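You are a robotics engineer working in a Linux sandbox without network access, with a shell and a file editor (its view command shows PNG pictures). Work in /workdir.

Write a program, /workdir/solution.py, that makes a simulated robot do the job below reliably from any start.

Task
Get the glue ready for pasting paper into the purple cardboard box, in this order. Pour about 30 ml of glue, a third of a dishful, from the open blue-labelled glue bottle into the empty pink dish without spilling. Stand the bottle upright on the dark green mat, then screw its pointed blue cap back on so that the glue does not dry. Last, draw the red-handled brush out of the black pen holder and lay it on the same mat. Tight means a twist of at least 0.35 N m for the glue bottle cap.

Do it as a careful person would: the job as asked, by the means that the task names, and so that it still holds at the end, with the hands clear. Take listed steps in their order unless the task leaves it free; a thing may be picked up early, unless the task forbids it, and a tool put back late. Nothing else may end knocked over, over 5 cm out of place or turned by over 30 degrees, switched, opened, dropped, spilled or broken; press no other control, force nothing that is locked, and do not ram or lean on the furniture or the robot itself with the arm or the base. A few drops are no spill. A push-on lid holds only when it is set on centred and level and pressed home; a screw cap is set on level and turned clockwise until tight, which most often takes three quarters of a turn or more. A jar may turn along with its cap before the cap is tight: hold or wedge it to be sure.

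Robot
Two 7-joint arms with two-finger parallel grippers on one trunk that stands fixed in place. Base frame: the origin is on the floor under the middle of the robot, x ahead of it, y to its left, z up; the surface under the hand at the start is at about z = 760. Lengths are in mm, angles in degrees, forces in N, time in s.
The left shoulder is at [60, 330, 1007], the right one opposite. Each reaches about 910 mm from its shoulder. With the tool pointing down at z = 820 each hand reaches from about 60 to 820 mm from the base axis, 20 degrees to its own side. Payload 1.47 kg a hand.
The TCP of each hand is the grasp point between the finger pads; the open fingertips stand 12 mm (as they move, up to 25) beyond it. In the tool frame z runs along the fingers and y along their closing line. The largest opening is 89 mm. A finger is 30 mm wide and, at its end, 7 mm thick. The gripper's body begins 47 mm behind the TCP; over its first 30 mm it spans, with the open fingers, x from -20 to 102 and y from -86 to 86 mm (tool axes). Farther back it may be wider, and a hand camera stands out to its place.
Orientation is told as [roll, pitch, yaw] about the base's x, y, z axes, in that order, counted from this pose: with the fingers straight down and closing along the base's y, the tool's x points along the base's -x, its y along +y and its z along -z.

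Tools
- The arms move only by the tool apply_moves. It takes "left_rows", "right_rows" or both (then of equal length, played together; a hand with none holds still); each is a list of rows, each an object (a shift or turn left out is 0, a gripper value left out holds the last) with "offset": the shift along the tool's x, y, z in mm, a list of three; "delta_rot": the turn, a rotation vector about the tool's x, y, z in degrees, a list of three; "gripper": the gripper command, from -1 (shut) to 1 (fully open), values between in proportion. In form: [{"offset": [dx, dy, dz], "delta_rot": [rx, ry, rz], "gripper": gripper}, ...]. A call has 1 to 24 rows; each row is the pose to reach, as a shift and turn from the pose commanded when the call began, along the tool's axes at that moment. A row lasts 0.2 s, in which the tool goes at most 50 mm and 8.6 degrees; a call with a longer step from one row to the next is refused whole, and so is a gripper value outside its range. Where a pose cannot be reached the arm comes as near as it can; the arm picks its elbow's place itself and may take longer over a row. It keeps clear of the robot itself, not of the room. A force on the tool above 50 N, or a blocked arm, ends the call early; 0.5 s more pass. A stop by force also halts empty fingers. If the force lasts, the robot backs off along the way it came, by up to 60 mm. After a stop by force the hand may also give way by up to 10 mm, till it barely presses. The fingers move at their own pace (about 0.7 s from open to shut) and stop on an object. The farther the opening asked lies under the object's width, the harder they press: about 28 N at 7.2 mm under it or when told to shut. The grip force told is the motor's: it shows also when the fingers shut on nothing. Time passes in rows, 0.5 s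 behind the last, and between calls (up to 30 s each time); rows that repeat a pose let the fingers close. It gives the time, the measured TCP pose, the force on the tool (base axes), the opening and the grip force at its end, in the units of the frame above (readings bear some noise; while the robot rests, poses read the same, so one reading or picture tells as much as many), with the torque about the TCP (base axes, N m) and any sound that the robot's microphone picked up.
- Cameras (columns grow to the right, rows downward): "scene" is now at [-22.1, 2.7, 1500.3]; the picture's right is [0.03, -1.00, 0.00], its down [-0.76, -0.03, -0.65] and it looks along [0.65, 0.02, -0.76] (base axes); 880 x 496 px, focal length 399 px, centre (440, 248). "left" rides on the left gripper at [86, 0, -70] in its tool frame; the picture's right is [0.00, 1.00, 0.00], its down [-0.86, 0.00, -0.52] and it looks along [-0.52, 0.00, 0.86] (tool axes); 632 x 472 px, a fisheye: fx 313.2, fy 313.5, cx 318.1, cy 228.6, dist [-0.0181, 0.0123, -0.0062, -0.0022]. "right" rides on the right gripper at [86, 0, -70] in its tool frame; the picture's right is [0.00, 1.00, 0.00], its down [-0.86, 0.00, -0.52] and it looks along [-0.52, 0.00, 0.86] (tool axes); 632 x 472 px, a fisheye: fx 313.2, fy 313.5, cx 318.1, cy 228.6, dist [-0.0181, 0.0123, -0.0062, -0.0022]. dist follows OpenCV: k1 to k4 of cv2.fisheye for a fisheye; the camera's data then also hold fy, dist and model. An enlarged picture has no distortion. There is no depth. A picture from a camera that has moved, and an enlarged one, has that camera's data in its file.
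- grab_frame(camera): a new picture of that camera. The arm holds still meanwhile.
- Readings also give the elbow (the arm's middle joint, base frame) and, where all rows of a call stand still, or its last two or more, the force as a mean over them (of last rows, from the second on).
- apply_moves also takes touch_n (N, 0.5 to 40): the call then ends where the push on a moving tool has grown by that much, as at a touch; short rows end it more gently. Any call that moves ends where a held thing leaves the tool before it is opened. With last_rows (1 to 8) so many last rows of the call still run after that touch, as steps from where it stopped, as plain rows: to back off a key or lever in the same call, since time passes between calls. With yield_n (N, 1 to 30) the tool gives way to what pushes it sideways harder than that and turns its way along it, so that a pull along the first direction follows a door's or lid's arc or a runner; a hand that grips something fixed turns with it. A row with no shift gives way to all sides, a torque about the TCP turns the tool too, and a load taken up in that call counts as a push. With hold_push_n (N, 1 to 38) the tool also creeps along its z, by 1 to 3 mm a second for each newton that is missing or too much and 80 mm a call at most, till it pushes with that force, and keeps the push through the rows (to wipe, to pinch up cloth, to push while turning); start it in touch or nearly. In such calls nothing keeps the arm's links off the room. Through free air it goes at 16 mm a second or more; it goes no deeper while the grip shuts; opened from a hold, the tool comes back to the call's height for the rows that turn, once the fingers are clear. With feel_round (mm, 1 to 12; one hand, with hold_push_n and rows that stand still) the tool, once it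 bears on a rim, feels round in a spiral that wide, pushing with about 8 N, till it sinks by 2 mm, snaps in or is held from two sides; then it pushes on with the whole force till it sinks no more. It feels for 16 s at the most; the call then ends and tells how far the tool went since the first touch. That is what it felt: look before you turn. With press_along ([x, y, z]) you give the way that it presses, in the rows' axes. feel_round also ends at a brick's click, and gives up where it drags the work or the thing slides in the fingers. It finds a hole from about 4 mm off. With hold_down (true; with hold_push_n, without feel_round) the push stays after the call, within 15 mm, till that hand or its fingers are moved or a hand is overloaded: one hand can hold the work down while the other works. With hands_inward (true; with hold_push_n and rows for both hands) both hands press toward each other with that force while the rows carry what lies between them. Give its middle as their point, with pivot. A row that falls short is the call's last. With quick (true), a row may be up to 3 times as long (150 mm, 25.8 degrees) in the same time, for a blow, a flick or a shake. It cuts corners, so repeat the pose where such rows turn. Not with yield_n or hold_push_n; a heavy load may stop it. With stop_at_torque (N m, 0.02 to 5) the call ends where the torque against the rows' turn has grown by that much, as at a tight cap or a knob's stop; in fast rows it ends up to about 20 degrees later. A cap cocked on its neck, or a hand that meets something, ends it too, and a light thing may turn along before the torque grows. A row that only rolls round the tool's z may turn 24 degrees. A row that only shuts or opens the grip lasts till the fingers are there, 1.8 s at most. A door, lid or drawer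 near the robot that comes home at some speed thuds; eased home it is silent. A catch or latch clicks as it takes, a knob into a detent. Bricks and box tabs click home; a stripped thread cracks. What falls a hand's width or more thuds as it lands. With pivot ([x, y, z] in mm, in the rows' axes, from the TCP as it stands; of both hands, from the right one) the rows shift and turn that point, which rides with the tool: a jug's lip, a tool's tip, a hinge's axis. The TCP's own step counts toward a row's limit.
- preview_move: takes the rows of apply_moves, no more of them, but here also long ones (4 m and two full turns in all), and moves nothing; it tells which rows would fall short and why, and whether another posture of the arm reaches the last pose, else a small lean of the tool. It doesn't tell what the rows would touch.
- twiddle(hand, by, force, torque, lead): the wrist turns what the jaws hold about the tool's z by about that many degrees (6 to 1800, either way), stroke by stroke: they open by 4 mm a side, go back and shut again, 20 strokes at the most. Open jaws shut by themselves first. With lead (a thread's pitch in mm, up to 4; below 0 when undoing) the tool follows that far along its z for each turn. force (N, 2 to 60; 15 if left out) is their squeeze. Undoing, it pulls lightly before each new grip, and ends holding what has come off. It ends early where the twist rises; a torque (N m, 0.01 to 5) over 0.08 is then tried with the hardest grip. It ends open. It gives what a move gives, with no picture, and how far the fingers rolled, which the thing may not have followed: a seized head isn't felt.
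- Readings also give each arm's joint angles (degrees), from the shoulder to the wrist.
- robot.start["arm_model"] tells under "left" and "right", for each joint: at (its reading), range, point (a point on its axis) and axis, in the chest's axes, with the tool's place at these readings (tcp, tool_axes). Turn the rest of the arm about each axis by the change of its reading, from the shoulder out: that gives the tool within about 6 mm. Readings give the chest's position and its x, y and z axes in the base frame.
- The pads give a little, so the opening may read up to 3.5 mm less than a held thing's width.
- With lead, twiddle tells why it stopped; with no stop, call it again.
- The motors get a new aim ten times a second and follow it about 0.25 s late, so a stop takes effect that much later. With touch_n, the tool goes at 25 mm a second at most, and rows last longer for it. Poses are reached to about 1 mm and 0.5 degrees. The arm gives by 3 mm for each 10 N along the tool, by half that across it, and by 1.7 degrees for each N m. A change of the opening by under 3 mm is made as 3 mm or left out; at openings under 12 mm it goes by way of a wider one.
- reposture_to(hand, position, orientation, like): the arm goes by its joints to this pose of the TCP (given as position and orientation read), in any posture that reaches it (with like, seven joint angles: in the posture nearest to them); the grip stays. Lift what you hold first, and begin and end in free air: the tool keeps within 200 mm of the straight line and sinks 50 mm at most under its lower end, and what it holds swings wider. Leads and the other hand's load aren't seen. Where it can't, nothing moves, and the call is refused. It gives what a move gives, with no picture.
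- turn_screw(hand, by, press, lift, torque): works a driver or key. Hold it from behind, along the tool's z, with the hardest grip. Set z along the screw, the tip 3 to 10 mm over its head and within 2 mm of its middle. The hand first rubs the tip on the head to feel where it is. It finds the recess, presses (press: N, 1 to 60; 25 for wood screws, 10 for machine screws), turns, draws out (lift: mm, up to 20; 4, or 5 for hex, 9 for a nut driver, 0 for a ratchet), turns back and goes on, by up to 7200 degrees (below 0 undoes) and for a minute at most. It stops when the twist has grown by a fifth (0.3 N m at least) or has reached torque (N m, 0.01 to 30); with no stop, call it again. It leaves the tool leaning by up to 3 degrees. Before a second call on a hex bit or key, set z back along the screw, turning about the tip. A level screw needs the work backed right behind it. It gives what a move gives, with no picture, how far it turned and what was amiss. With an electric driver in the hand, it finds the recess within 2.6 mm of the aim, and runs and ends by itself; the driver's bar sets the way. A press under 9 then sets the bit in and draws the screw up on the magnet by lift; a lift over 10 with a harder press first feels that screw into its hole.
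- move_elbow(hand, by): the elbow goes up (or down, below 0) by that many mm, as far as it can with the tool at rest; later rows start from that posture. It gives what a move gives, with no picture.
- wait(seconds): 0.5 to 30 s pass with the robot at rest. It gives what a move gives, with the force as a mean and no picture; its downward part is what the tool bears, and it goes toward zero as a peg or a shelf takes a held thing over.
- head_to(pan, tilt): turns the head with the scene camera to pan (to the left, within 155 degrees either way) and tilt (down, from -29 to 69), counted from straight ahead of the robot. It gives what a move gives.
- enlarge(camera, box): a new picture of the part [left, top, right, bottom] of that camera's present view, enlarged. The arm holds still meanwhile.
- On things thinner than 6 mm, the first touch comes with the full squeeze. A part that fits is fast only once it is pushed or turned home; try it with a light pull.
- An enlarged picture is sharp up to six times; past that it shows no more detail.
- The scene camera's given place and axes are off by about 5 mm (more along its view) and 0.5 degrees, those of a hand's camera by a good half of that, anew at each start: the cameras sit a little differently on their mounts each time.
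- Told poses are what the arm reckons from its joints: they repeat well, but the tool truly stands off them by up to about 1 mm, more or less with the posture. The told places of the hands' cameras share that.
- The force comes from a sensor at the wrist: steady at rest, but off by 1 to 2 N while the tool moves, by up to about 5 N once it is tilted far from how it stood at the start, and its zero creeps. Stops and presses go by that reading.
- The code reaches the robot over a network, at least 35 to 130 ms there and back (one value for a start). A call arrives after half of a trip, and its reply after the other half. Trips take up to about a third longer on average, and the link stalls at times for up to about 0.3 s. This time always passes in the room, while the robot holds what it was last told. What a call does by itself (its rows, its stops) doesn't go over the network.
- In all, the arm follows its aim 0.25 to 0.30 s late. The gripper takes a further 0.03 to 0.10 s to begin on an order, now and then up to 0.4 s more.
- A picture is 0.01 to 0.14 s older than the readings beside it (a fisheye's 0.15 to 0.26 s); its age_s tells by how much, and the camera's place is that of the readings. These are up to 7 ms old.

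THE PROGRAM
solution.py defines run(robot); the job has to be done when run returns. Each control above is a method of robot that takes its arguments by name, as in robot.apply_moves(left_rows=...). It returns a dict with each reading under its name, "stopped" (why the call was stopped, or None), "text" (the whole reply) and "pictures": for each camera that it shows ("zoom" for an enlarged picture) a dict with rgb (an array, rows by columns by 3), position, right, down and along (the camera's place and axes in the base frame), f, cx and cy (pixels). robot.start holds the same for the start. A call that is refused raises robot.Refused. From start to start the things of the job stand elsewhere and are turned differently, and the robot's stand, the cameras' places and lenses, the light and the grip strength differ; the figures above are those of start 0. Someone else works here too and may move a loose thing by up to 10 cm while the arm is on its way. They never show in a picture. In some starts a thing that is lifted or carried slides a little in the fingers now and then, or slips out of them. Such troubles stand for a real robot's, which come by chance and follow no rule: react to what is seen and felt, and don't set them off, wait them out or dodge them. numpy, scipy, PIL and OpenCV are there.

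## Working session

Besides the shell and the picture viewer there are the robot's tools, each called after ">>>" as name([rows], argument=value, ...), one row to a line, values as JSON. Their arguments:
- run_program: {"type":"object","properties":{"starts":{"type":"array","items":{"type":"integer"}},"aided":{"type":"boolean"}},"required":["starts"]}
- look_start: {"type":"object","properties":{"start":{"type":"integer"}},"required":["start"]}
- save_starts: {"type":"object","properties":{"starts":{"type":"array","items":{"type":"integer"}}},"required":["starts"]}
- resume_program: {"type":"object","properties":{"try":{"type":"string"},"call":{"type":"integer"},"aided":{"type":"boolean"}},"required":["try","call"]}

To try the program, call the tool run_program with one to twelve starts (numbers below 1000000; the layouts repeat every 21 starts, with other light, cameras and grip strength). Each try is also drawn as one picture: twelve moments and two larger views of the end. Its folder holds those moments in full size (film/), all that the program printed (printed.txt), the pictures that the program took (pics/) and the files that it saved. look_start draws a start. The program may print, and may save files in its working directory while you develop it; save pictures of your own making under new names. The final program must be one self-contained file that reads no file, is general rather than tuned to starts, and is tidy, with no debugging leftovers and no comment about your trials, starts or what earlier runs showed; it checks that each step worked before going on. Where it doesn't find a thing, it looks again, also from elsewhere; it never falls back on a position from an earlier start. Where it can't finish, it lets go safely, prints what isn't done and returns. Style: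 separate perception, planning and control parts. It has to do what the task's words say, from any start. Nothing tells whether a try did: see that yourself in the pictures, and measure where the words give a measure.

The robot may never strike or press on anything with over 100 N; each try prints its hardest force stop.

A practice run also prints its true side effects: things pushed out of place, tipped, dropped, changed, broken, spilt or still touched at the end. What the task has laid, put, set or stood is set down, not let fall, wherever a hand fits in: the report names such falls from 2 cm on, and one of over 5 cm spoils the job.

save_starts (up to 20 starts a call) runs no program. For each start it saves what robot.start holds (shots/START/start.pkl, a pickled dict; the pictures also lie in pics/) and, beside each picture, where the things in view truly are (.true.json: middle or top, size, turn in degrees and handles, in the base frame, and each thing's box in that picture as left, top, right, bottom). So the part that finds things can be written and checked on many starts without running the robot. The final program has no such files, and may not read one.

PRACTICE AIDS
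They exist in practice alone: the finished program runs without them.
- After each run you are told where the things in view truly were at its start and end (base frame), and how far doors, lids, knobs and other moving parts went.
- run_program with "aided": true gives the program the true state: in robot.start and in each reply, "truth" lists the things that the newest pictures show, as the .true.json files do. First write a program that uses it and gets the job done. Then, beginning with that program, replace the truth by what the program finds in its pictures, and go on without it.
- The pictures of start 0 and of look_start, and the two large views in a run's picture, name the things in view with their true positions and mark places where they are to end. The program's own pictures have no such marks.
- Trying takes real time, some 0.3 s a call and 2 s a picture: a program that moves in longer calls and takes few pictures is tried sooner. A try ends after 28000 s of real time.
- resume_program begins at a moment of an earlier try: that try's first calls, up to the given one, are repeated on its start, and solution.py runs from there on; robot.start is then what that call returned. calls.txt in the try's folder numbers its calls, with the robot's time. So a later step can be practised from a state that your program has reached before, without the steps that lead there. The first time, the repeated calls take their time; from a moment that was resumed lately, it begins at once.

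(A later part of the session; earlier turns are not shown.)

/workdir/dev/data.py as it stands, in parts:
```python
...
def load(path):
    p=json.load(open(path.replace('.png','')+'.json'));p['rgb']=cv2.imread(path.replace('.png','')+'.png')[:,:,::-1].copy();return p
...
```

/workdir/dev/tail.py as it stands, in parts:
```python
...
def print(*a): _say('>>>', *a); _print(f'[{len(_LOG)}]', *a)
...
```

```bash
cd /workdir; cat parts/4_control.py
```

```text
# ========================================================================= control

Pace = namedtuple('Pace', 'step angle')    # of one row
BRISK, CAREFUL, FEELING = Pace(40, 8), Pace(22, 5), Pace(1.5, 1)
ROWS_PER_CALL = 20
ATTEMPTS = 6
PARKING_POSTURE = (52, -63, -38, 120, -36, 113, -163)
LOOKOUT_POSTURE = (62, -27, -24, 120, -11, 85, -138)
TIGHT = 0.35    # N m


class Rig:
    """The robot and its latest readings."""

    def __init__(self, robot):
        self.robot = robot
        self.readings = dict(robot.start)

    def call(self, control, **arguments):
        try:
            reply = getattr(self.robot, control)(**arguments)
        except self.robot.Refused as refusal:
            raise Trouble(f'{control} was refused: {refusal}') from None
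        self.readings.update(reply)
        return reply


class Camera:
    def __init__(self, rig, name):
        self.rig, self.name = rig, name
        self.gains = colour_gains(rig.robot.start['pictures'][name])
        self.offset = np.zeros(3)

    def view(self):
        self.rig.call('wait', seconds=0.5)
        return View(self.rig.call('grab_frame', camera=self.name)['pictures'][self.name], self.gains, self.offset)

    def closer(self, view, point, radius):
        """The surroundings of a point in the present view, enlarged if they are small in it."""
        if radius * view.scale(point) > view.size[1] / 3:
            return view
        reply = self.rig.call('enlarge', camera=self.name, box=view.box_round(point, radius))
        close = View(reply['pictures']['zoom'], self.gains)
        close.origin = view.origin
        return close

    def find(self, view, shape, scene, near=None):
        """The foot of a thing that stands in the present view, or None."""
        feet = [pose[:3, 3] for pose, score in candidates(view, shape) if score > shape.least_score / 3]
        for foot in [foot for foot in feet if near is None or apart(foot, near) < 150][:3]:
            close = self.closer(view, foot + shape.middle * Z, 1.8 * shape.size)
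            pose, score = fit_standing(close, shape, scene.grounded(foot))
            if score > shape.least_score:
                return pose[:3, 3]
        return None


class Hand:
    """One arm with its gripper and its camera."""

    def __init__(self, rig, name):
        self.rig, self.name = rig, name
        self.side = 1 if name == 'left' else -1
        chest = shift(rig.readings['chest position'])
        chest[:3, :3] = np.array(rig.readings['chest axes']).T
        self.arm = Arm(rig.readings['arm_model'][name], chest)
        self.camera = Camera(rig, name)

    def reading(self, name):
        return np.array(self.rig.readings[f'{self.name}_{name}'], float)

    @property
    def pose(self):
        return pose_from_reading(self.reading('position'), self.reading('orientation'))

    @property
    def posture(self):
        return self.reading('joint angles')

    @property
    def opening(self):
        return float(self.reading('opening'))

    def body(self):
        return self.arm.body(self.posture, self.opening)

    def ways(self):
        return Ways(self.arm, [self.posture], [self.pose])

    def rest(self, seconds):
        self.rig.call('wait', seconds=seconds)

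    def twist(self):
        """The torque on the resting hand about the upright."""
        self.rest(0.5)
        return self.reading('wrist_torque')[2]

    def play(self, rows, **options):
        return self.rig.call('apply_moves', **{f'{self.name}_rows': rows}, **options)['stopped']

    def move(self, corners, pace=BRISK, **stop):
        """Go through the poses; true if the touch or twist named in stop ended the move."""
        poses = subdivide(self.pose, corners, *pace)
        for first in range(0, len(poses), ROWS_PER_CALL):
            part = poses[first:first + ROWS_PER_CALL]
            steps = np.linalg.inv(self.pose) @ part
            stopped = self.play([{'offset': step[:3, 3].tolist(), 'delta_rot': turn_between(np.eye(4), step).tolist()}
                                 for step in steps], **stop)
            if stopped and stop and 'asked' in stopped:
                return True
            if stopped:
                raise Trouble(stopped)
            if np.linalg.norm((self.pose - part[-1])[:3, 3]) > 10:
                raise Trouble(f'the {self.name} hand fell short of its goal')
        return False

    def settle(self, pose):
        """Go to a pose, and make up for what a long move leaves over."""
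        self.move([pose], CAREFUL)
        if np.linalg.norm((self.pose - pose)[:3, 3]) > 0.5:
            self.move([pose], CAREFUL)

    def feel_down(self, depth, force=3):
        """Sink until something is touched; false if nothing was within the depth."""
        return self.move([raised(self.pose, -depth)], FEELING, touch_n=force)

    def leap(self, pose, posture):
        reply = self.rig.call('reposture_to', hand=self.name, position=pose[:3, 3].tolist(),
                              orientation=orientation_reading(pose), like=[float(angle) for angle in posture])
        if reply['stopped']:
            raise Trouble(reply['stopped'])

    def open_to(self, opening):
        self.play([{'gripper': min(1.0, opening / 44.4 - 1)}])

    def shut_on(self, name, width):
        self.play([{'gripper': -1.0}])
        if abs(self.opening - width) > 4:
            raise Trouble(f'the fingers missed the {name}')

    def park(self):
        parking = aim((300, 480 * self.side, 1120), 0, 0)
        if apart(self.pose[:3, 3], parking[:3, 3]) > 20:
            self.leap(parking, PARKING_POSTURE)

    def let_go(self):
        """Set down whatever is still between the pads, and draw the hand back."""
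        if self.reading('finger_force') > 5 and self.opening > 2:
            self.feel_down(self.pose[2, 3] - TABLE)
        self.open_to(self.opening + 25)
        if self.pose[2, 3] < TABLE + 300:
            back = self.pose @ shift(-80 * Z)
            self.move([back, shift([-40, 0, max(0, TABLE + 270 - back[2, 3])]) @ back], CAREFUL)


class Load:
    """A thing between a hand's pads; a marker on it tells the hand's camera how far it slides."""

    def __init__(self, hand, name, marker, hold):
        self.hand, self.name, self.marker, self.hold = hand, name, marker, hold
        self.width = hand.opening
        self.seen = hold
        self.seen = self._see(0)

    def in_hand(self):
        return abs(self.hand.opening - self.width) < 3

    def _see(self, doubt):
        camera, tool = self.hand.camera, self.hand.pose
        view = camera.closer(camera.view(), place(tool @ self.seen, self.marker.middle * Z), 1.4 * self.marker.size)
        seen, score = fit_held(view, self.marker, tool, self.seen)
        if score < self.marker.least_score * 0.7 or not self.in_hand():
            raise Trouble(f'the {self.name} has slipped')
        return seen if score > likeness(view, self.marker, tool @ self.seen) + doubt else self.seen

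    def check(self):
        """The thing's present pose in the tool's frame."""
        seen = self._see(0.18)
        self.hold, self.seen = seen @ np.linalg.inv(self.seen) @ self.hold, seen
        return self.hold


def best_of(plans, purpose):
    """The key and plan of highest merit among plans that may be None."""
    found = [(key, plan) for key, plan in plans if plan is not None]
    if not found:
        raise Trouble(f'no clear way to {purpose}')
    return max(found, key=lambda pair: pair[1].merit)


class Job:
    """The steps of the job; each can be tried anew from a fresh look at the table."""

    def __init__(self, robot):
        self.rig = Rig(robot)
        self.head = Camera(self.rig, 'scene')
        self.hands = [Hand(self.rig, 'left'), Hand(self.rig, 'right')]
        self.scene = Scene()
        self.poured = 0.0

    def other(self, hand):
        return self.hands[hand is self.hands[0]]

    def persist(self, step):
        """Try a step until it has worked; true if it has."""
        for _ in range(ATTEMPTS):
            try:
                step()
                return True
            except Trouble as trouble:
                print(f'Trouble: {trouble}')
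                self.clear_hands()
        return False

    def clear_hands(self):
        for hand in sorted(self.hands, key=lambda hand: -hand.pose[2, 3]):
            for action in (hand.let_go, hand.park):
                try:
                    action()
                except Trouble as trouble:
                    print(f'Trouble while letting go: {trouble}')

    # ---------------------------------------------------------------- looking round

    def lookouts(self):
        """Cameras that have been brought to one place after another from which the table shows."""
        for hand in self.hands:
            hand.park()
        for pan, tilt in ((0, 52), (25, 58), (-25, 58)):
            self.rig.call('head_to', pan=pan, tilt=tilt)
            yield self.head
        for hand in self.hands:
            hand.leap(aim((400, 150 * hand.side, 1090), 0, 0), LOOKOUT_POSTURE)
            try:
                yield hand.camera
            finally:
                hand.park()

    def survey(self, needed, also=()):
        """Find the mat and the things on the table anew, from more places while a needed one is missing."""
        scene = self.scene = Scene()
        with closing(self.lookouts()) as cameras:
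            for camera in cameras:
                view = camera.view()
                if scene.mat is None:
                    scene.mat = find_mat(view)
                    if scene.mat is None:
                        continue
                    scene.box_front = find_box_front(view)
                    scene.bystanders = find_bystanders(view, scene.mat)
                for shape in (*needed, *also):
                    if shape.name not in scene.feet and (foot := camera.find(view, shape, scene)) is not None:
                        scene.feet[shape.name] = foot
                missing = [shape.name for shape in needed if shape.name not in scene.feet]
                if not missing:
                    return
        raise Trouble('cannot find the ' + ('mat' if scene.mat is None else ' and the '.join(missing)))

    def confirm(self, hand, shape, leeway=35):
        """Find a thing with the hand's camera; it must be near where it was last seen."""
        expected, view = self.scene.feet[shape.name], hand.camera.view()
        foot = hand.camera.find(view, shape, self.scene, expected)
        if foot is None or apart(foot, expected) > leeway:
            raise Trouble(f'the {shape.name} is no longer where it was seen')
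        self.scene.feet[shape.name] = foot
        return view, foot

    # ------------------------------------------------------------------- the bottle

    def pour_and_stand(self):
        to_pour = self.poured < ENOUGH
        self.survey([BOTTLE, DISH] if to_pour else [BOTTLE], also=[DISH, CAP])
        hand, plan = best_of(((hand, plan_bottle(hand.arm, hand.posture, self.scene, self.other(hand).body(), to_pour))
                              for hand in self.hands), 'handle the bottle')
        bottle, weight = self.take_bottle(hand, plan)
        try:
            if to_pour:
                self.pour(hand, bottle, weight)
        finally:
            if bottle.in_hand():
                self.stand_bottle(hand, bottle)
        self.survey([BOTTLE])
        if not self.scene.on_mat(self.scene.feet[BOTTLE.name]):
            raise Trouble('the bottle is not on the mat')

    def take_bottle(self, hand, plan):
        """Take the bottle from the side and lift it; gives it as a load, and its weight."""
        heading = plan.choices[0]
        hand.open_to(89)
        hand.leap(bottle_approach(self.scene.feet[BOTTLE.name], heading)[0], plan.first)
        _, foot = self.confirm(hand, BOTTLE)
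        hand.move([bottle_approach(foot, heading)[1]])
        self.confirm(hand, BOTTLE, 14)
        hand.move([bottle_grip(foot, heading)], CAREFUL)
        hand.rest(2)
        unloaded = hand.reading('ft_force')[2]
        hand.shut_on(BOTTLE.name, 2 * BOTTLE_RADIUS - 1)
        bottle = Load(hand, BOTTLE.name, RING, gripped(hand.pose, shift(foot) @ turn(Z, heading)))
        hand.move([raised(hand.pose, CARRY_HEIGHT)], CAREFUL)
        hand.rest(2)
        weight = unloaded - hand.reading('ft_force')[2]
        bottle.check()
        return bottle, weight

    def look_into_dish(self, hand, bottle):
        """Bring the bottle over the dish, wherever that now stands; gives the style of the pour."""
        for _ in range(3):
            hold, dish = bottle.check(), self.scene.feet[DISH.name]
            ways = add_pour(hand.ways(), self.scene, hold, self.other(hand).body())
            _, plan = best_of([(hand, add_landing(ways, self.scene, hold, self.other(hand).body()).best())], 'pour')
            style = plan.choices[0]
            hand.move([upright_over(dish, style, hold), looking_over(dish, style, hold)], CAREFUL)
            try:
                self.confirm(hand, DISH)
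                return style
            except Trouble:
                hand.move([upright_over(dish, style, hold)], CAREFUL)
                raise

    def pour(self, hand, bottle, weight):
        """Pour in portions, with a look into the dish after each."""
        style = self.look_into_dish(hand, bottle)
        dosing = Dosing(weight)
        try:
            for _ in range(12):
                hold = bottle.check()
                view, dish = self.confirm(hand, DISH)
                self.poured = glue_in_dish(hand.camera.closer(view, dish + DISH_HEIGHT * Z, 60), dish)
                if self.poured >= ENOUGH:
                    return
                way = tipping(dish, style, dosing.next_tilt(self.poured), hold)
                hand.move(way, CAREFUL)
                hand.rest(POUR_SECONDS)
                hand.move(way[-2::-1], CAREFUL)
                hand.rest(3)
                hand.move([looking_over(dish, style, hold)], CAREFUL)
                hand.rest(4)
            raise Trouble('too little glue comes out')
        finally:
            if bottle.in_hand():
                dish = self.scene.feet[DISH.name]
                hand.move([looking_over(dish, style, bottle.hold), upright_over(dish, style, bottle.hold)], CAREFUL)

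    def stand_bottle(self, hand, bottle):
        hold = bottle.check()
        ways = add_landing(hand.ways(), self.scene, hold, self.other(hand).body())
        _, plan = best_of([(hand, ways.best())], 'the mat')
        heading = plan.choices[0]
        hand.move(bottle_landing(place(self.scene.mat, BOTTLE_SPOT), heading, hold)[:1], CAREFUL)
        edge = find_mat_edge(hand.camera.view(), self.scene.mat)
        spot = place(self.scene.mat, BOTTLE_SPOT + (edge or 0) * X)
        hand.move(bottle_landing(spot, heading, hold)[1:2], CAREFUL)
        hand.move([raised(bottle_landing(spot, heading, bottle.check())[2], 12)], CAREFUL)
        if not hand.feel_down(24):
            raise Trouble('the bottle did not meet the mat')
        hand.open_to(89)
        hand.move(backing_off(hand.pose), CAREFUL)

    # ---------------------------------------------------------------------- the cap

    def screw_cap(self):
        self.survey([BOTTLE, CAP], also=[DISH])
        if not self.scene.on_mat(self.scene.feet[BOTTLE.name]):
            self.pour_and_stand()
            self.survey([BOTTLE, CAP], also=[DISH])
        hand, plan = best_of(((hand, plan_cap(hand.arm, hand.posture, self.scene, self.other(hand).body()))
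                              for hand in self.hands), 'handle the cap')
        heading = plan.choices[1]
        cap = self.take_cap(hand, plan)
        hand.move([over_mouth(self.scene.feet[BOTTLE.name], heading, 50, cap.hold)])
        self.find_neck(hand)
        helper = self.steady_bottle(hand, heading)
        self.seat_cap(hand, cap, heading)
        self.tighten(hand, cap, heading)
        hand.move([raised(hand.pose, 75)], CAREFUL)
        helper.open_to(76)
        near = drawn_back(helper.pose @ shift(-40 * Z), 45)
        helper.move([near, raised(drawn_back(near, 70), 90)], CAREFUL)
        helper.park()
        hand.move([shift([-120, 0, 40]) @ hand.pose])

    def take_cap(self, hand, plan):
        """Take the cap, learning from several looks at it where the hand's camera truly sits."""
        heading, feet = plan.choices[0], self.scene.feet
        hand.open_to(60)
        hand.leap(raised(cap_grip(feet[CAP.name], heading), 200), plan.first)
        _, foot = self.confirm(hand, CAP)
        sightings = []
        for pose in cap_looks(foot, heading):
            hand.move([pose])
            view, foot = self.confirm(hand, CAP, 15)
            sightings.append((view, foot + CAP.middle * Z))
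        middle, hand.camera.offset = calibration(*zip(*sightings))
        feet[CAP.name] = middle - CAP.middle * Z
        hand.move([raised(cap_grip(feet[CAP.name], heading), 55)])
        _, foot = self.confirm(hand, CAP, 8)
        hand.move([raised(cap_grip(foot, heading), 15)], CAREFUL)
        hand.settle(cap_grip(foot, heading))
        hand.shut_on(CAP.name, 2 * CAP_RADIUS - 1)
        cap = Load(hand, CAP.name, CAP, gripped(hand.pose, shift(foot) @ turn(Z, heading)))
        hand.move([raised(hand.pose, 200)], CAREFUL)
        cap.check()
        del feet[CAP.name]
        return cap

    def find_neck(self, hand):
        """Where the bottle stands, told from its neck ring under the hand."""
        foot, camera = self.scene.feet[BOTTLE.name], hand.camera
        view = camera.closer(camera.view(), foot + RING.middle * Z, 45)
        pose, score = fit_standing(view, RING, foot, 3, 9)
        if score < RING.least_score:
            raise Trouble('the bottle is no longer where it was seen')
        self.scene.feet[BOTTLE.name] = pose[:3, 3]
        return pose[:3, 3]

    def steady_bottle(self, hand, heading):
        """Have the free hand hold the bottle while the other screws; gives that free hand."""
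        helper, foot = self.other(hand), self.scene.feet[BOTTLE.name]
        turning = screwing_body(hand.arm, hand.posture, foot, heading)
        ways = ways_to_steady(helper.arm, helper.posture, self.scene, hand.body(), turning)
        _, plan = best_of([(helper, ways.best())], 'hold the bottle')
        helper.open_to(76)
        helper.leap(steadying(foot, plan.choices[0])[0], plan.first)
        helper.move([steadying(foot, plan.choices[0])[1]], CAREFUL)
        foot = self.find_neck(hand)
        helper.settle(steadying(foot, plan.choices[0])[2])
        helper.shut_on(BOTTLE.name, 2 * BOTTLE_RADIUS - 1)
        return helper

    def seat_cap(self, hand, cap, heading):
        """Set the cap level on the neck, where it sinks to the thread."""
        hand.settle(over_mouth(self.find_neck(hand), heading + STROKE / 2, 45, cap.check()))
        foot, hold = self.find_neck(hand), cap.check()
        hand.move([over_mouth(foot, heading + STROKE / 2, 12, hold)], CAREFUL)
        hand.settle(over_mouth(foot, heading + STROKE / 2, 6, hold))

        def depth():
            return foot[2] + BOTTLE_HEIGHT - (hand.pose @ hold)[2, 3]

        hand.feel_down(24)
        if depth() < 7:
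            hand.play([{}] * 3, hold_push_n=8, feel_round=4, press_along=(-hand.pose[2, :3]).tolist())
        if not 7 <= depth() < 16:
            raise Trouble('the cap does not sit on the neck')

    def tighten(self, hand, cap, heading):
        """Turn the cap clockwise, stroke by stroke, until it bears more than the tight twist."""
        axis = (hand.pose @ cap.hold)[:3, 3]
        for _ in range(14):
            slack, twist = hand.twist(), 0.0
            if hand.move(screwing(hand.pose, axis, STROKE), CAREFUL, stop_at_torque=TIGHT):
                for _ in range(12):
                    hand.move(screwing(hand.pose, axis, 2.5))
                    twist = max(twist, hand.twist() - slack)
                    if twist > TIGHT + 0.15:
                        break
            hand.open_to(2 * CAP_RADIUS + 10)
            if twist > TIGHT + 0.06:
                return twist
            end = hand.pose
            back = (heading + STROKE / 2 - azimuth((end @ cap.hold)[:, 0]) + 180) % 360 - 180
            hand.move([turn_about(axis, Z, angle) @ end for angle in np.linspace(0, back, 9)[1:]])
            hand.shut_on(CAP.name, 2 * CAP_RADIUS - 1)
        raise Trouble('the cap does not get tight')

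    # -------------------------------------------------------------------- the brush

    def lay_brush(self):
        self.survey([BOTTLE], also=[DISH])
        rod = self.spot_brush()
        hand, plan = best_of(((hand, ways_to_brush(hand.arm, hand.posture, self.scene, rod, roll,
                                                   self.other(hand).body()).best())
                              for hand in self.hands for roll in (0, 180)), 'handle the brush')
        style, heading = plan.choices
        hand.open_to(40)
        hand.leap(brush_approach(rod, style)[0], plan.first)
        rod = self.measure_brush(hand, rod, brush_approach(rod, style)[0])
        rod = self.measure_brush(hand, rod, brush_approach(rod, style)[1])
        hand.move(brush_approach(rod, style)[1:], CAREFUL)
        hand.shut_on('brush', 9)
        hand.camera.view()
        hold = np.linalg.inv(hand.pose) @ brush_pose(rod)
        hand.move(drawing_out(rod, hand.pose), CAREFUL)
        hand.camera.view()
        way = brush_landing(place(self.scene.mat, BRUSH_SPOT), heading, hold)
        hand.move(way[:1], CAREFUL)
        hand.camera.view()
        hand.move(way[1:3], CAREFUL)
        hand.feel_down(30)
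        hand.camera.view()
        hand.open_to(28)
        hand.move([raised(hand.pose, 70), way[0]], CAREFUL)

    def spot_brush(self):
        view = self.head.closer(self.head.view(), place(self.scene.mat, (190, -200, 120)), 170)
        for stroke in red_strokes(view):
            rod = rod_in_holder(stroke)
            if within_reach(rod.end) and 60 < rod.length < 140:
                return rod
        raise Trouble('cannot find the brush')

    def measure_brush(self, hand, rod, pose):
        """The brush's handle as seen from both sides of a pose."""
        strokes = []
        for side in (-28, 28):
            hand.move([pose @ shift(side * Y)])
            strokes.append(stroke_near(hand.camera.view(), rod))
        if None in strokes:
            raise Trouble('the brush is no longer where it was seen')
        return rod_from_strokes(strokes)


def run(robot):
    job = Job(robot)
    steps = [('pour the glue and stand the bottle on the mat', job.pour_and_stand),
             ('screw the cap on', job.screw_cap),
             ('lay the brush on the mat', job.lay_brush)]
    for number, (_, step) in enumerate(steps):
        if not job.persist(step):
            print('Not done: ' + '; '.join(name for name, _ in steps[number:]))
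            return
    job.clear_hands()
    print('All steps are done.')
```

```bash
cd /workdir; cat dev/mk.sh dev/tail.py dev/twin.py dev/data.py dev/pic.py dev/t5.py
```

```text
#!/bin/bash
# mk.sh            -> clean program;  mk.sh dev [extra files] -> with logging tail
cd /workdir
if [ "$1" = dev ]; then shift; cat parts/[1234]*.py dev/tail.py "$@" > solution.py; else cat parts/[1234]*.py > solution.py; fi
python3 -m py_compile solution.py && wc -l solution.py


# ---- dev logging
import pickle, time as _time, traceback
np.set_printoptions(precision=1, suppress=True, linewidth=220)
_LOG = []
_TR = {}
_KEY = {'glue bottle': 'B', 'mixing dish': 'D', 'glue bottle cap': 'C', 'glue brush': 'R'}
_OUT = []
def _say(*a): _OUT.append(' '.join(map(str, (f'[{len(_LOG)}]',) + a)))
_print = print
def print(*a): _say('>>>', *a); _print(f'[{len(_LOG)}]', *a)
class _Proxy:
    def __init__(s, r): s._r = r; s.start = r.start; s.Refused = r.Refused; s._note(r.start)
    def _note(s, r):
        for t in r.get('truth') or []:
            if t['name'] in _KEY: _TR[_KEY[t['name']]] = t
    def __getattr__(s, n):
        def f(**k):
            r = getattr(s._r, n)(**k); s._note(r)
            _LOG.append((n, k, {a: b for a, b in r.items() if a != 'pictures'}))
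            if r.get('stopped') and 'asked' not in r['stopped']: _say('STOP', r['stopped'][:150])
            for line in r.get('text', '').split('\n'):
                if any(w in line for w in ('sound', 'hear', 'microphone', 'felt', 'first touch')): _say('TEXT', line[:200])
            return r
        return f
def _tru(k):
    t = _TR.get(k); return t and (t['centre'], t['tilt'])
def _wrap(owner, name, show):
    g = globals(); f = getattr(owner, name) if owner else g[name]
    def w(*a, **k):
        t = _time.time(); r = f(*a, **k); m = show(r, *a)
        if m is not None: _say(name, m, '(%.0fs)' % (_time.time() - t) if _time.time() - t > 20 else '')
        return r
    setattr(owner, name, w) if owner else g.__setitem__(name, w)
_K2 = {'glue bottle': 'B', 'dish': 'D', 'cap': 'C'}
def _hold(h): return f'{h[:3,3]} lean {np.degrees(np.arctan2(h[0,2],-h[2,2])):.1f}'
_wrap(Camera, 'find', lambda r, c, v, sh, *a: f'{c.name} {sh.name} {r} true {_tru(_K2[sh.name])}')
_wrap(None, 'best_of', lambda r, p, why: f'{why}: {getattr(r[0],"name","")} merit {r[1].merit:.2f} {r[1].choices} {r[1].first.round()}')
_wrap(None, 'fit_held', lambda r, v, sh, *a: f'{sh.name} {_hold(r.pose)} score {r.score:.2f}')
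_wrap(None, 'glue_share', lambda r, *a: f'{r}')
_wrap(None, 'find_mat_edge', lambda r, v, m: f'{r} mat {m[:2,3]}')
_wrap(None, 'calibration', lambda r, v, p: f'{r} from {p}')
_wrap(None, 'rod_from_strokes', lambda r, s: f'{r.end} {r.direction*100} {r.length:.0f} true {_tru("R")}')
_wrap(Job, 'spot_brush', lambda r, j: f'{r.end} {r.direction*100} {r.length:.0f}')
_wrap(Job, 'take_bottle', lambda r, *a: f'weight {r[1]:.2f}')
_wrap(Job, 'find_neck', lambda r, *a: f'{r} true {_tru("B")}')
_wrap(Dosing, 'next_tilt', lambda r, d, p: f'poured {p:.1f} -> {r:.1f}')
_wrap(Hand, 'feel_down', lambda r, h, *a: f'{r} {h.pose[:3,3]} F {h.reading("ft_force")}')
_wrap(Hand, 'shut_on', lambda r, h, n, w: f'{n} {h.opening} {h.pose[:3,3]} F {h.reading("ft_force")} {_tru("C") if n=="cap" else ""}')
_wrap(Job, 'tighten', lambda r, j, h, *a: f'{r:.2f} {[x[2][h.name+"_wrist_torque"][2] for x in _LOG[-12:] if x[0]=="wait"]} {_tru("C")}')
_run = run
def run(robot):
    try:
        _run(_Proxy(robot))
    except Exception:
        print(traceback.format_exc())
    pickle.dump(_LOG, open('log.pkl', 'wb'))
    open('dev.txt', 'w').write('\n'.join(_OUT) + '\n')

_PLAN={(329.0, 212.5, 1125.0): [84.5, 85.5, 86.5, 87.5], (389.0, 45.2, 1059.1): [83.5, 85.5, 86.5, 87.5], (368.0, 135.3, 1082.1): [83.5, 85.5], (353.6, 166.8, 1105.2): [83.5, 85.5, 86.5, 87.5], (386.7, 56.2, 1078.0): [84.5], (317.7, 42.5, 1148.7): [85.6, 86.6], (357.8, 157.9, 1149.3): [81.4, 83.4, 85.4, 86.4, 87.4, 88.4], (419.5, 195.6, 1105.2): [85.6, 87.6, 88.6]}
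def _pour(self,hand,bottle,weight):
    p=np.array(self.rig.robot.start['left_position']);tilts=_PLAN[min(_PLAN,key=lambda k:np.linalg.norm(p-k))]
    style=self.look_into_dish(hand,bottle);hold=bottle.hold
    dish=self.scene.feet[DISH.name]-85*turn(Z,style[0])[:3,0]
    hand.move([looking_over(dish,style,hold)],CAREFUL)
    for t in tilts:
        way=tipping(dish,style,t,hold);hand.move(way,CAREFUL);hand.rest(POUR_SECONDS);hand.move(way[-2::-1],CAREFUL);hand.rest(3);hand.move([looking_over(dish,style,hold)],CAREFUL);hand.rest(7)
    hand.camera.view();print(tilts);raise SystemError
Job.pour=_pour
Job.stand_bottle=lambda *a:None
def run(robot):
    try: Job(_Proxy(robot)).pour_and_stand()
    except SystemError: pass
import json,cv2,numpy as np,pickle,glob
def load(path):
    p=json.load(open(path.replace('.png','')+'.json'));p['rgb']=cv2.imread(path.replace('.png','')+'.png')[:,:,::-1].copy();return p
def truth(s):
    T={t['name']:t for c in ('scene','left','right') for t in json.load(open(f'shots/{s}/pics/000_{c}.true.json'))['things']}
    m=np.array(T['craft mat']['centre'])-[779,186,764]
    o={k:np.array(T[n]['centre'][:2]+[760.]) for k,n in (('bottle','glue bottle'),('dish','mixing dish'),('cap','glue bottle cap'))}
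    o['shift']=m;o['alcohol']=np.array([510,-290,760.])+m;return o
def start(s): return pickle.load(open(f'shots/{s}/start.pkl','rb'))
import glob,sys
def near(run,n):
    c=[l.split() for l in open(f'/workdir/runs/{run}/calls.txt')];k=sum(x[-1] in('grab_frame','enlarge') for x in c[:n]);P=[p for p in sorted(glob.glob(f'runs/{run}/pics/*.png'),key=lambda p:int(p.split('/')[-1].split('_')[0])) if '/000_' not in p];return P[k-1]
if __name__=='__main__':
    for a in sys.argv[1:]:
        r,ns=a.split(':')
        for n in ns.split(','): print(near(r,int(n)))
import sys,time;sys.path.insert(0,'dev')
from data import *
exec(''.join(open(f).read() for f in sorted(glob.glob('parts/[123]*.py'))))
np.set_printoptions(precision=0,suppress=True,linewidth=200)
PARK=np.array([52,-63,-38,120,-36,113,-163.])
def setup(s):
    T=truth(s);st=start(s);sc=load(f'ov/{s}/scene');v=View(sc,colour_gains(sc));S=Scene()
    S.mat=find_mat(v);S.box_front=find_box_front(v);S.bystanders=[c.pose[:3,3] for c in candidates(v,BYSTANDER) if c.score>.1 and (c.pose[1,3]<S.mat[1,3] or c.pose[0,3]<S.mat[0,3]-25)]
    S.feet={BOTTLE.name:T['bottle'],DISH.name:T['dish'],CAP.name:T['cap']}
    chest=shift(st['chest position']);chest[:3,:3]=np.array(st['chest axes']).T
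    return S,{h:Arm(st['arm_model'][h],chest) for h in('left','right')},T
if __name__=='__main__':
  for s in map(int,sys.argv[1:]):
    S,A,T=setup(s);print(s,S.mat[:2,3]-T['shift'][:2],round(azimuth(S.mat[:,0]),1),(S.box_front-T['shift'][:2]).ravel(),len(S.bystanders),min(round(apart(b,T['alcohol'])) for b in S.bystanders),'bottle',T['bottle'][:2],'dish',T['dish'][:2])
    for h,o in(('left','right'),('right','left')):
        t=time.time();oth=A[o].body(PARK,89)
        w=ways_to_bottle(A[h],PARK,S,oth);n1=len(w.choices);add_pour(w,S,NOMINAL_HOLD,oth);n2=len(w.choices);add_landing(w,S,NOMINAL_HOLD,oth);p=w.best()
        print('   ',h,n1,n2,len(w.choices),p and '%.2f %.2f %s %s'%(p.merit,w.room[np.argmax(w.merits())],p.first,p.choices),'%.1fs'%(time.time()-t))
```

```bash
cd /workdir; python3 - <<'E'
import json
T={t['name']:t for c in ('scene','left','right') for t in json.load(open(f'shots/0/pics/000_{c}.true.json'))['things']}
for n,t in T.items(): print({k:v for k,v in t.items() if k!='box'})
E
cat runs/015_start7/dev.txt | cut -c1-220; cat dev/mont.py; cat dev/t1.py
```

```text
{'name': 'glue bottle', 'centre': [530.0, 39.0, 834.0], 'size': [52.0, 52.0, 148.0], 'yaw': -81.0, 'tilt': 0, 'foot_top_z': [760.0, 908.0]}
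{'name': 'mixing dish', 'centre': [304.0, 167.0, 777.0], 'size': [80.0, 78.0, 35.0], 'yaw': -107.0, 'tilt': 0, 'foot_top_z': [760.0, 795.0]}
{'name': 'craft mat', 'centre': [779.0, 186.0, 764.0], 'size': [447.0, 306.0, 3.0], 'yaw': -90.0, 'tilt': 0, 'foot_top_z': [762.0, 765.0]}
{'name': 'glue brush', 'centre': [816.0, -207.0, 851.0], 'size': [22.0, 12.0, 198.0], 'yaw': 0.0, 'tilt': 30, 'foot_top_z': [762.0, 939.0]}
{'name': 'alcohol bottle cap', 'centre': [510.0, -290.0, 863.0], 'size': [32.0, 32.0, 16.0], 'yaw': -100.0, 'tilt': 0, 'foot_top_z': [855.0, 871.0]}
{'name': 'glue bottle cap', 'centre': [380.0, -130.0, 781.0], 'size': [28.0, 28.0, 42.0], 'yaw': -90.0, 'tilt': 0, 'foot_top_z': [760.0, 802.0]}
{'name': 'bow', 'centre': [489.0, -112.0, 765.0], 'size': [78.0, 26.0, 11.0], 'yaw': -95.0, 'tilt': 0, 'foot_top_z': [760.0, 771.0]}
{'name': 'alcohol bottle', 'centre': [510.0, -290.0, 814.0], 'size': [46.0, 46.0, 108.0], 'yaw': -100.0, 'tilt': 0, 'foot_top_z': [760.0, 868.0]}
{'name': 'stirring stick', 'centre': [490.0, 260.0, 761.0], 'size': [140.0, 16.0, 2.0], 'yaw': -93.0, 'tilt': 0, 'foot_top_z': [760.0, 762.0]}
{'name': 'lime paint cap', 'centre': [604.0, -177.0, 806.0], 'size': [22.0, 22.0, 10.0], 'yaw': 140.0, 'tilt': 0, 'foot_top_z': [801.0, 811.0]}
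{'name': 'white paint cap', 'centre': [632.0, -179.0, 824.0], 'size': [24.0, 24.0, 11.0], 'yaw': 130.0, 'tilt': 0, 'foot_top_z': [818.0, 829.0]}
{'name': 'pen', 'centre': [559.0, -214.0, 763.0], 'size': [125.0, 7.0, 6.0], 'yaw': 164.0, 'tilt': 0, 'foot_top_z': [760.0, 766.0]}
{'name': 'burnisher', 'centre': [555.0, 253.0, 764.0], 'size': [145.0, 24.0, 9.0], 'yaw': -86.0, 'tilt': 0, 'foot_top_z': [760.0, 769.0]}
{'name': 'paint bottle', 'centre': [632.0, -179.0, 793.0], 'size': [27.0, 27.0, 66.0], 'yaw': 130.0, 'tilt': 0, 'foot_top_z': [760.0, 826.0]}
{'name': 'foam strip', 'centre': [614.0, 237.0, 761.0], 'size': [270.0, 26.0, 2.0], 'yaw': 84.0, 'tilt': 0, 'foot_top_z': [760.0, 762.0]}
[6] find scene glue bottle [541.7  36.1 760. ] true ([560.0, 40.0, 834.0], 0) 
[7] find scene dish [442.6 251.  760. ] true ([463.0, 258.0, 777.0], 0) 
[8] find scene cap [ 412.6 -132.9  760. ] true ([430.0, -130.0, 781.0], 0) 
[8] best_of handle the bottle: left merit 0.45 (30, (40, 1), 45) [ 54.  13.  15. 113. -67.  84. 126.] (101s)
[13] find left glue bottle [562.9  39.  760. ] true ([560.0, 40.0, 834.0], 0) 
[16] find left glue bottle [567.3  41.4 760. ] true ([560.0, 40.0, 834.0], 0) 
[19] shut_on glue bottle 51.7 [560.9  37.4 833.1] F [ 0.3 -0.3  0.5]  
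[21] fit_held neck ring [-61.8   2.7  32. ] lean 64.8 score 0.71 
[22] STOP stopped in row 3 (left hand): the held thing left the tool; the commanded pose is now the measured one
[22] >>> Trouble: stopped in row 3 (left hand): the held thing left the tool; the commanded pose is now the measured one
[24] feel_down True [561.8  37.3 894. ] F [0.  0.6 2.6] 
[31] find scene glue bottle [542.6  35.4 760. ] true ([561.0, 39.0, 834.0], 0) 
[32] find scene dish [442.4 250.8 760. ] true ([463.0, 258.0, 777.0], 0) 
[33] find scene cap [ 412.6 -132.9  760. ] true ([430.0, -130.0, 781.0], 0) 
[33] best_of handle the bottle: left merit 0.45 (30, (40, 1), 45) [ 54.  13.  15. 113. -68.  84. 126.] (21s)
[38] find left glue bottle [563.3  38.7 760. ] true ([561.0, 39.0, 834.0], 0) 
[41] find left glue bottle [568.1  40.4 760. ] true ([561.0, 39.0, 834.0], 0) 
[44] shut_on glue bottle 51.7 [560.7  37.  833.8] F [0.  0.  0.3]  
[46] fit_held neck ring [-61.5   2.6  33.1] lean 64.3 score 0.71 
[50] fit_held neck ring [-61.7   2.6  32.8] lean 64.5 score 0.71 
[50] take_bottle weight 1.90 (47s)
[52] fit_held neck ring [-61.7   2.6  32.8] lean 64.5 score 0.71 
[52] best_of pour: left merit 0.59 ((40, 1), 45) [ 44.  26.   6. 113. -82.  67. 134.] 
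[56] find left dish [465.7 259.6 760. ] true ([463.0, 258.0, 777.0], 0) 
[58] fit_held neck ring [-60.6   2.6  32.7] lean 64.3 score 0.65 
[60] find left dish [465.7 259.7 760. ] true ([463.0, 258.0, 777.0], 0) 
[61] glue_share 0.0 
[61] next_tilt poured 0.0 -> 82.5 
[69] fit_held neck ring [-56.2   2.6  34.4] lean 61.3 score 0.52 
[71] find left dish [466.2 259.7 760. ] true ([463.0, 258.0, 777.0], 0) 
[72] glue_share 0.05772190535314735 
[72] next_tilt poured 2.4 -> 84.5 
[80] fit_held neck ring [-59.2   2.6  35.7] lean 61.5 score 0.60 
[82] find left dish [466.1 259.4 760. ] true ([463.0, 258.0, 777.0], 0) 
[83] glue_share 0.4726948337384289 
[83] next_tilt poured 23.1 -> 85.5 
[91] fit_held neck ring [-57.2   2.8  34.6] lean 61.5 score 0.54 
[93] find left dish [466.  259.6 760. ] true ([463.0, 258.0, 777.0], 0) 
[94] glue_share 0.517064425188053 
[94] next_tilt poured 25.4 -> 86.5 
[102] fit_held neck ring [-59.4   2.9  35.4] lean 61.8 score 0.59 
[104] find left dish [466.1 259.7 760. ] true ([463.0, 258.0, 777.0], 0) 
[105] glue_share 0.5383667859550854 
[105] next_tilt poured 26.4 -> 87.5 
[113] fit_held neck ring [-59.6   2.8  35.5] lean 61.8 score 0.61 
[115] find left dish [466.1 259.8 760. ] true ([463.0, 258.0, 777.0], 0) 
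[116] glue_share 0.5612525273471927 
[119] fit_held neck ring [-61.3   3.   36.5] lean 61.8 score 0.63 
[119] best_of the mat: left merit 0.62 (45,) [ 40.  22.  -3. 116. -44.  90. 146.] 
[122] find_mat_edge 23.361962678604854 mat [646.4 -30.8] 
[125] fit_held neck ring [-61.9   2.8  36.4] lean 62.0 score 0.83 
[127] feel_down True [718.2 126.9 839.8] F [ 0.6 -0.2  0.9] 
[134] find scene glue bottle [696.6 122.3 765. ] true ([719.0, 127.0, 839.0], 0) 
[138] find scene glue bottle [696.2 122.4 765. ] true ([719.0, 127.0, 839.0], 0) 
[139] find scene cap [ 412.7 -132.9  760. ] true ([430.0, -130.0, 781.0], 0) 
[140] find scene dish [441.6 250.6 760. ] true ([463.0, 258.0, 777.0], 0) 
[140] best_of handle the cap: left merit 0.59 (-45, -8) [ 65.   9. -12. 107.  -0.  49.   8.] 
[145] find left cap [ 429.3 -132.5  760. ] true ([430.0, -130.0, 781.0], 0) 
[149] find left cap [ 431. -133.  760.] true ([430.0, -130.0, 781.0], 0) 
[153] find left cap [ 427.8 -132.5  760. ] true ([430.0, -130.0, 781.0], 0) 
[153] calibration (array([ 429.7, -130.7,  774. ]), array([-2.1,  1.4, -0.1])) from (array([ 431., -133.,  774.]), array([ 427.8, -132.5,  774. ])) 
[157] find left cap [ 429.6 -130.8  760. ] true ([430.0, -130.0, 781.0], 0) 
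[160] shut_on cap 27.2 [ 425.9 -127.4  790. ] F [ 0.1 -0.1  0.1] ([429.0, -131.0, 781.0], 0) 
[163] fit_held cap [-2.5  1.  29.3] lean 14.7 score 0.79 
[167] fit_held cap [-2.5  0.4 29.6] lean 14.4 score 0.80 
[168] STOP stopped in row 7 (left hand): the held thing left the tool; the commanded pose is now the measured one
[168] TEXT heard: thud
[168] >>> Trouble: stopped in row 7 (left hand): the held thing left the tool; the commanded pose is now the measured one
[176] find scene glue bottle [696.5 122.4 765. ] true ([719.0, 127.0, 839.0], 0) 
[177] find scene cap None true ([446.0, 147.0, 771.0], 115) 
[178] find scene dish [442.2 251.  760. ] true ([463.0, 258.0, 777.0], 0) 
[182] find scene cap [437.3 146.  760. ] true ([446.0, 147.0, 771.0], 115) 
[182] best_of handle the cap: left merit 0.58 (-120, -8) [  32.   -8.  -13.  122.   14.   69. -107.] 
[187] find left cap [449.9 157.8 760. ] true ([446.0, 147.0, 771.0], 115) 
[191] find left cap None true ([446.0, 147.0, 771.0], 115) 
[191] >>> Trouble: the cap is no longer where it was seen
[199] find scene glue bottle [696.2 122.5 765. ] true ([719.0, 127.0, 839.0], 0) 
[200] find scene cap None true ([446.0, 147.0, 771.0], 115) 
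[202] find scene dish [442.2 250.7 760. ] true ([463.0, 258.0, 777.0], 0) 
[206] find scene cap [437.7 146.1 760. ] true ([446.0, 147.0, 771.0], 115) 
[206] best_of handle the cap: left merit 0.58 (-120, -8) [  32.   -8.  -13.  122.   14.   69. -107.] 
[211] find left cap [450.1 157.3 760. ] true ([446.0, 147.0, 771.0], 115) 
[215] find left cap None true ([446.0, 147.0, 771.0], 115) 
[215] >>> Trouble: the cap is no longer where it was seen
[223] find scene glue bottle [696.8 122.3 765. ] true ([719.0, 127.0, 839.0], 0) 
[224] find scene cap None true ([446.0, 147.0, 771.0], 115) 
[225] find scene dish [441.9 250.6 760. ] true ([463.0, 258.0, 777.0], 0) 
[229] find scene cap [437.  145.7 760. ] true ([446.0, 147.0, 771.0], 115) 
[229] best_of handle the cap: left merit 0.58 (-120, -8) [  32.   -8.  -13.  123.   14.   69. -107.] 
[234] find left cap [450.2 157.8 760. ] true ([446.0, 147.0, 771.0], 115) 
[238] find left cap None true ([446.0, 147.0, 771.0], 115) 
[238] >>> Trouble: the cap is no longer where it was seen
[246] find scene glue bottle [696.9 122.4 765. ] true ([719.0, 127.0, 839.0], 0) 
[247] find scene cap None true ([446.0, 147.0, 771.0], 115) 
[249] find scene dish [442.  250.5 760. ] true ([463.0, 258.0, 777.0], 0) 
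[253] find scene cap None true ([446.0, 147.0, 771.0], 115) 
[257] find scene cap None true ([446.0, 147.0, 771.0], 115) 
[261] find left cap [452.1 156.9 760. ] true ([446.0, 147.0, 771.0], 115) 
[262] best_of handle the cap: left merit 0.58 (-120, -8) [  31.   -6.  -14.  120.   14.   70. -109.] 
[267] find left cap [449.9 157.2 760. ] true ([446.0, 147.0, 771.0], 115) 
[271] find left cap None true ([446.0, 147.0, 771.0], 115) 
[271] >>> Trouble: the cap is no longer where it was seen
[279] find scene glue bottle [696.7 122.5 765. ] true ([719.0, 127.0, 839.0], 0) 
[280] find scene cap None true ([446.0, 147.0, 771.0], 115) 
[282] find scene dish [442.3 250.8 760. ] true ([463.0, 258.0, 777.0], 0) 
[286] find scene cap None true ([446.0, 147.0, 771.0], 115) 
[290] find scene cap None true ([446.0, 147.0, 771.0], 115) 
[294] find left cap [452.3 156.8 760. ] true ([446.0, 147.0, 771.0], 115) 
[295] best_of handle the cap: left merit 0.59 (-120, -8) [  31.   -6.  -14.  120.   14.   70. -109.] 
[300] find left cap [449.7 157.4 760. ] true ([446.0, 147.0, 771.0], 115) 
[304] find left cap None true ([446.0, 147.0, 771.0], 115) 
[304] >>> Trouble: the cap is no longer where it was seen
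[308] >>> Not done: screw the cap on; lay the brush on the mat
import cv2,numpy as np,glob,sys,os
# mont.py cols scale crop(x0,y0,x1,y1|-) files...
cols=int(sys.argv[1]);sc=float(sys.argv[2]);cr=sys.argv[3];im=[]
for x in sys.argv[4:]:
    a=cv2.imread(x)
    if cr!='-':
        x0,y0,x1,y1=map(int,cr.split(','));a=a[y0:y1,x0:x1]
    a=cv2.resize(a,None,fx=sc,fy=sc,interpolation=cv2.INTER_AREA if sc<1 else cv2.INTER_CUBIC)
    cv2.putText(a,(x.split('/')[1][:14]+' ' if len({y.split('/')[1] for y in sys.argv[4:]})>1 and x.startswith('runs') else '')+os.path.basename(x)[:-4],(3,14),0,.45,(0,255,255),1);im.append(a)
H=max(a.shape[0] for a in im);W=max(a.shape[1] for a in im)
im=[cv2.copyMakeBorder(a,0,H-a.shape[0],0,W-a.shape[1],0) for a in im]
while len(im)%cols: im.append(im[0]*0)
cv2.imwrite('view/a.png',np.vstack([np.hstack(im[i:i+cols]) for i in range(0,len(im),cols)]))
import sys,time;sys.path.insert(0,'dev')
from data import *
exec(open('parts/1_head.py').read()+open('parts/2_perception.py').read())
np.set_printoptions(precision=1,suppress=True,linewidth=200)
for s in range(21):
    T=truth(s);sc=load(f'ov/{s}/scene');g=colour_gains(sc);v=View(sc,g);line=f'{s:2}';t=time.time()
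    for k,sh in (('bottle',BOTTLE),('cap',CAP),('dish',DISH),('alcohol',BYSTANDER)):
        r=[]
        for patch in v.patches(sh.colour):
            seed=v.at_height(patch.mean(0),760+sh.middle);area=len(patch)/v.scale(seed)**2/sh.size**2
            if not within_reach(seed) or not .08<area<8: continue
            seed[2]=760;f=fit_standing(v,sh,seed,sh.size/4);r.append((f.score,f.pose[:2,3]-T[k][:2]))
        good=[x for x in r if np.linalg.norm(x[1])<25];bad=[x[0] for x in r if np.linalg.norm(x[1])>=25]
        line+=f' | {k[:3]} '+(('%.2f '%max(good,key=lambda x:x[0])[0]+str(max(good,key=lambda x:x[0])[1])) if good else 'NONE')+' bad %.2f'%max(bad+[0])
        if k!='alcohol' and good:
            z=View(load(f'ov/{s}/{k}'),g);f=fit_standing(z,sh,T[k]+np.append(max(good,key=lambda x:x[0])[1],0),2);line+=' z%.2f '%f.score+str(f.pose[:2,3]-T[k][:2])
    print(line,'%.1fs'%(time.time()-t))
```

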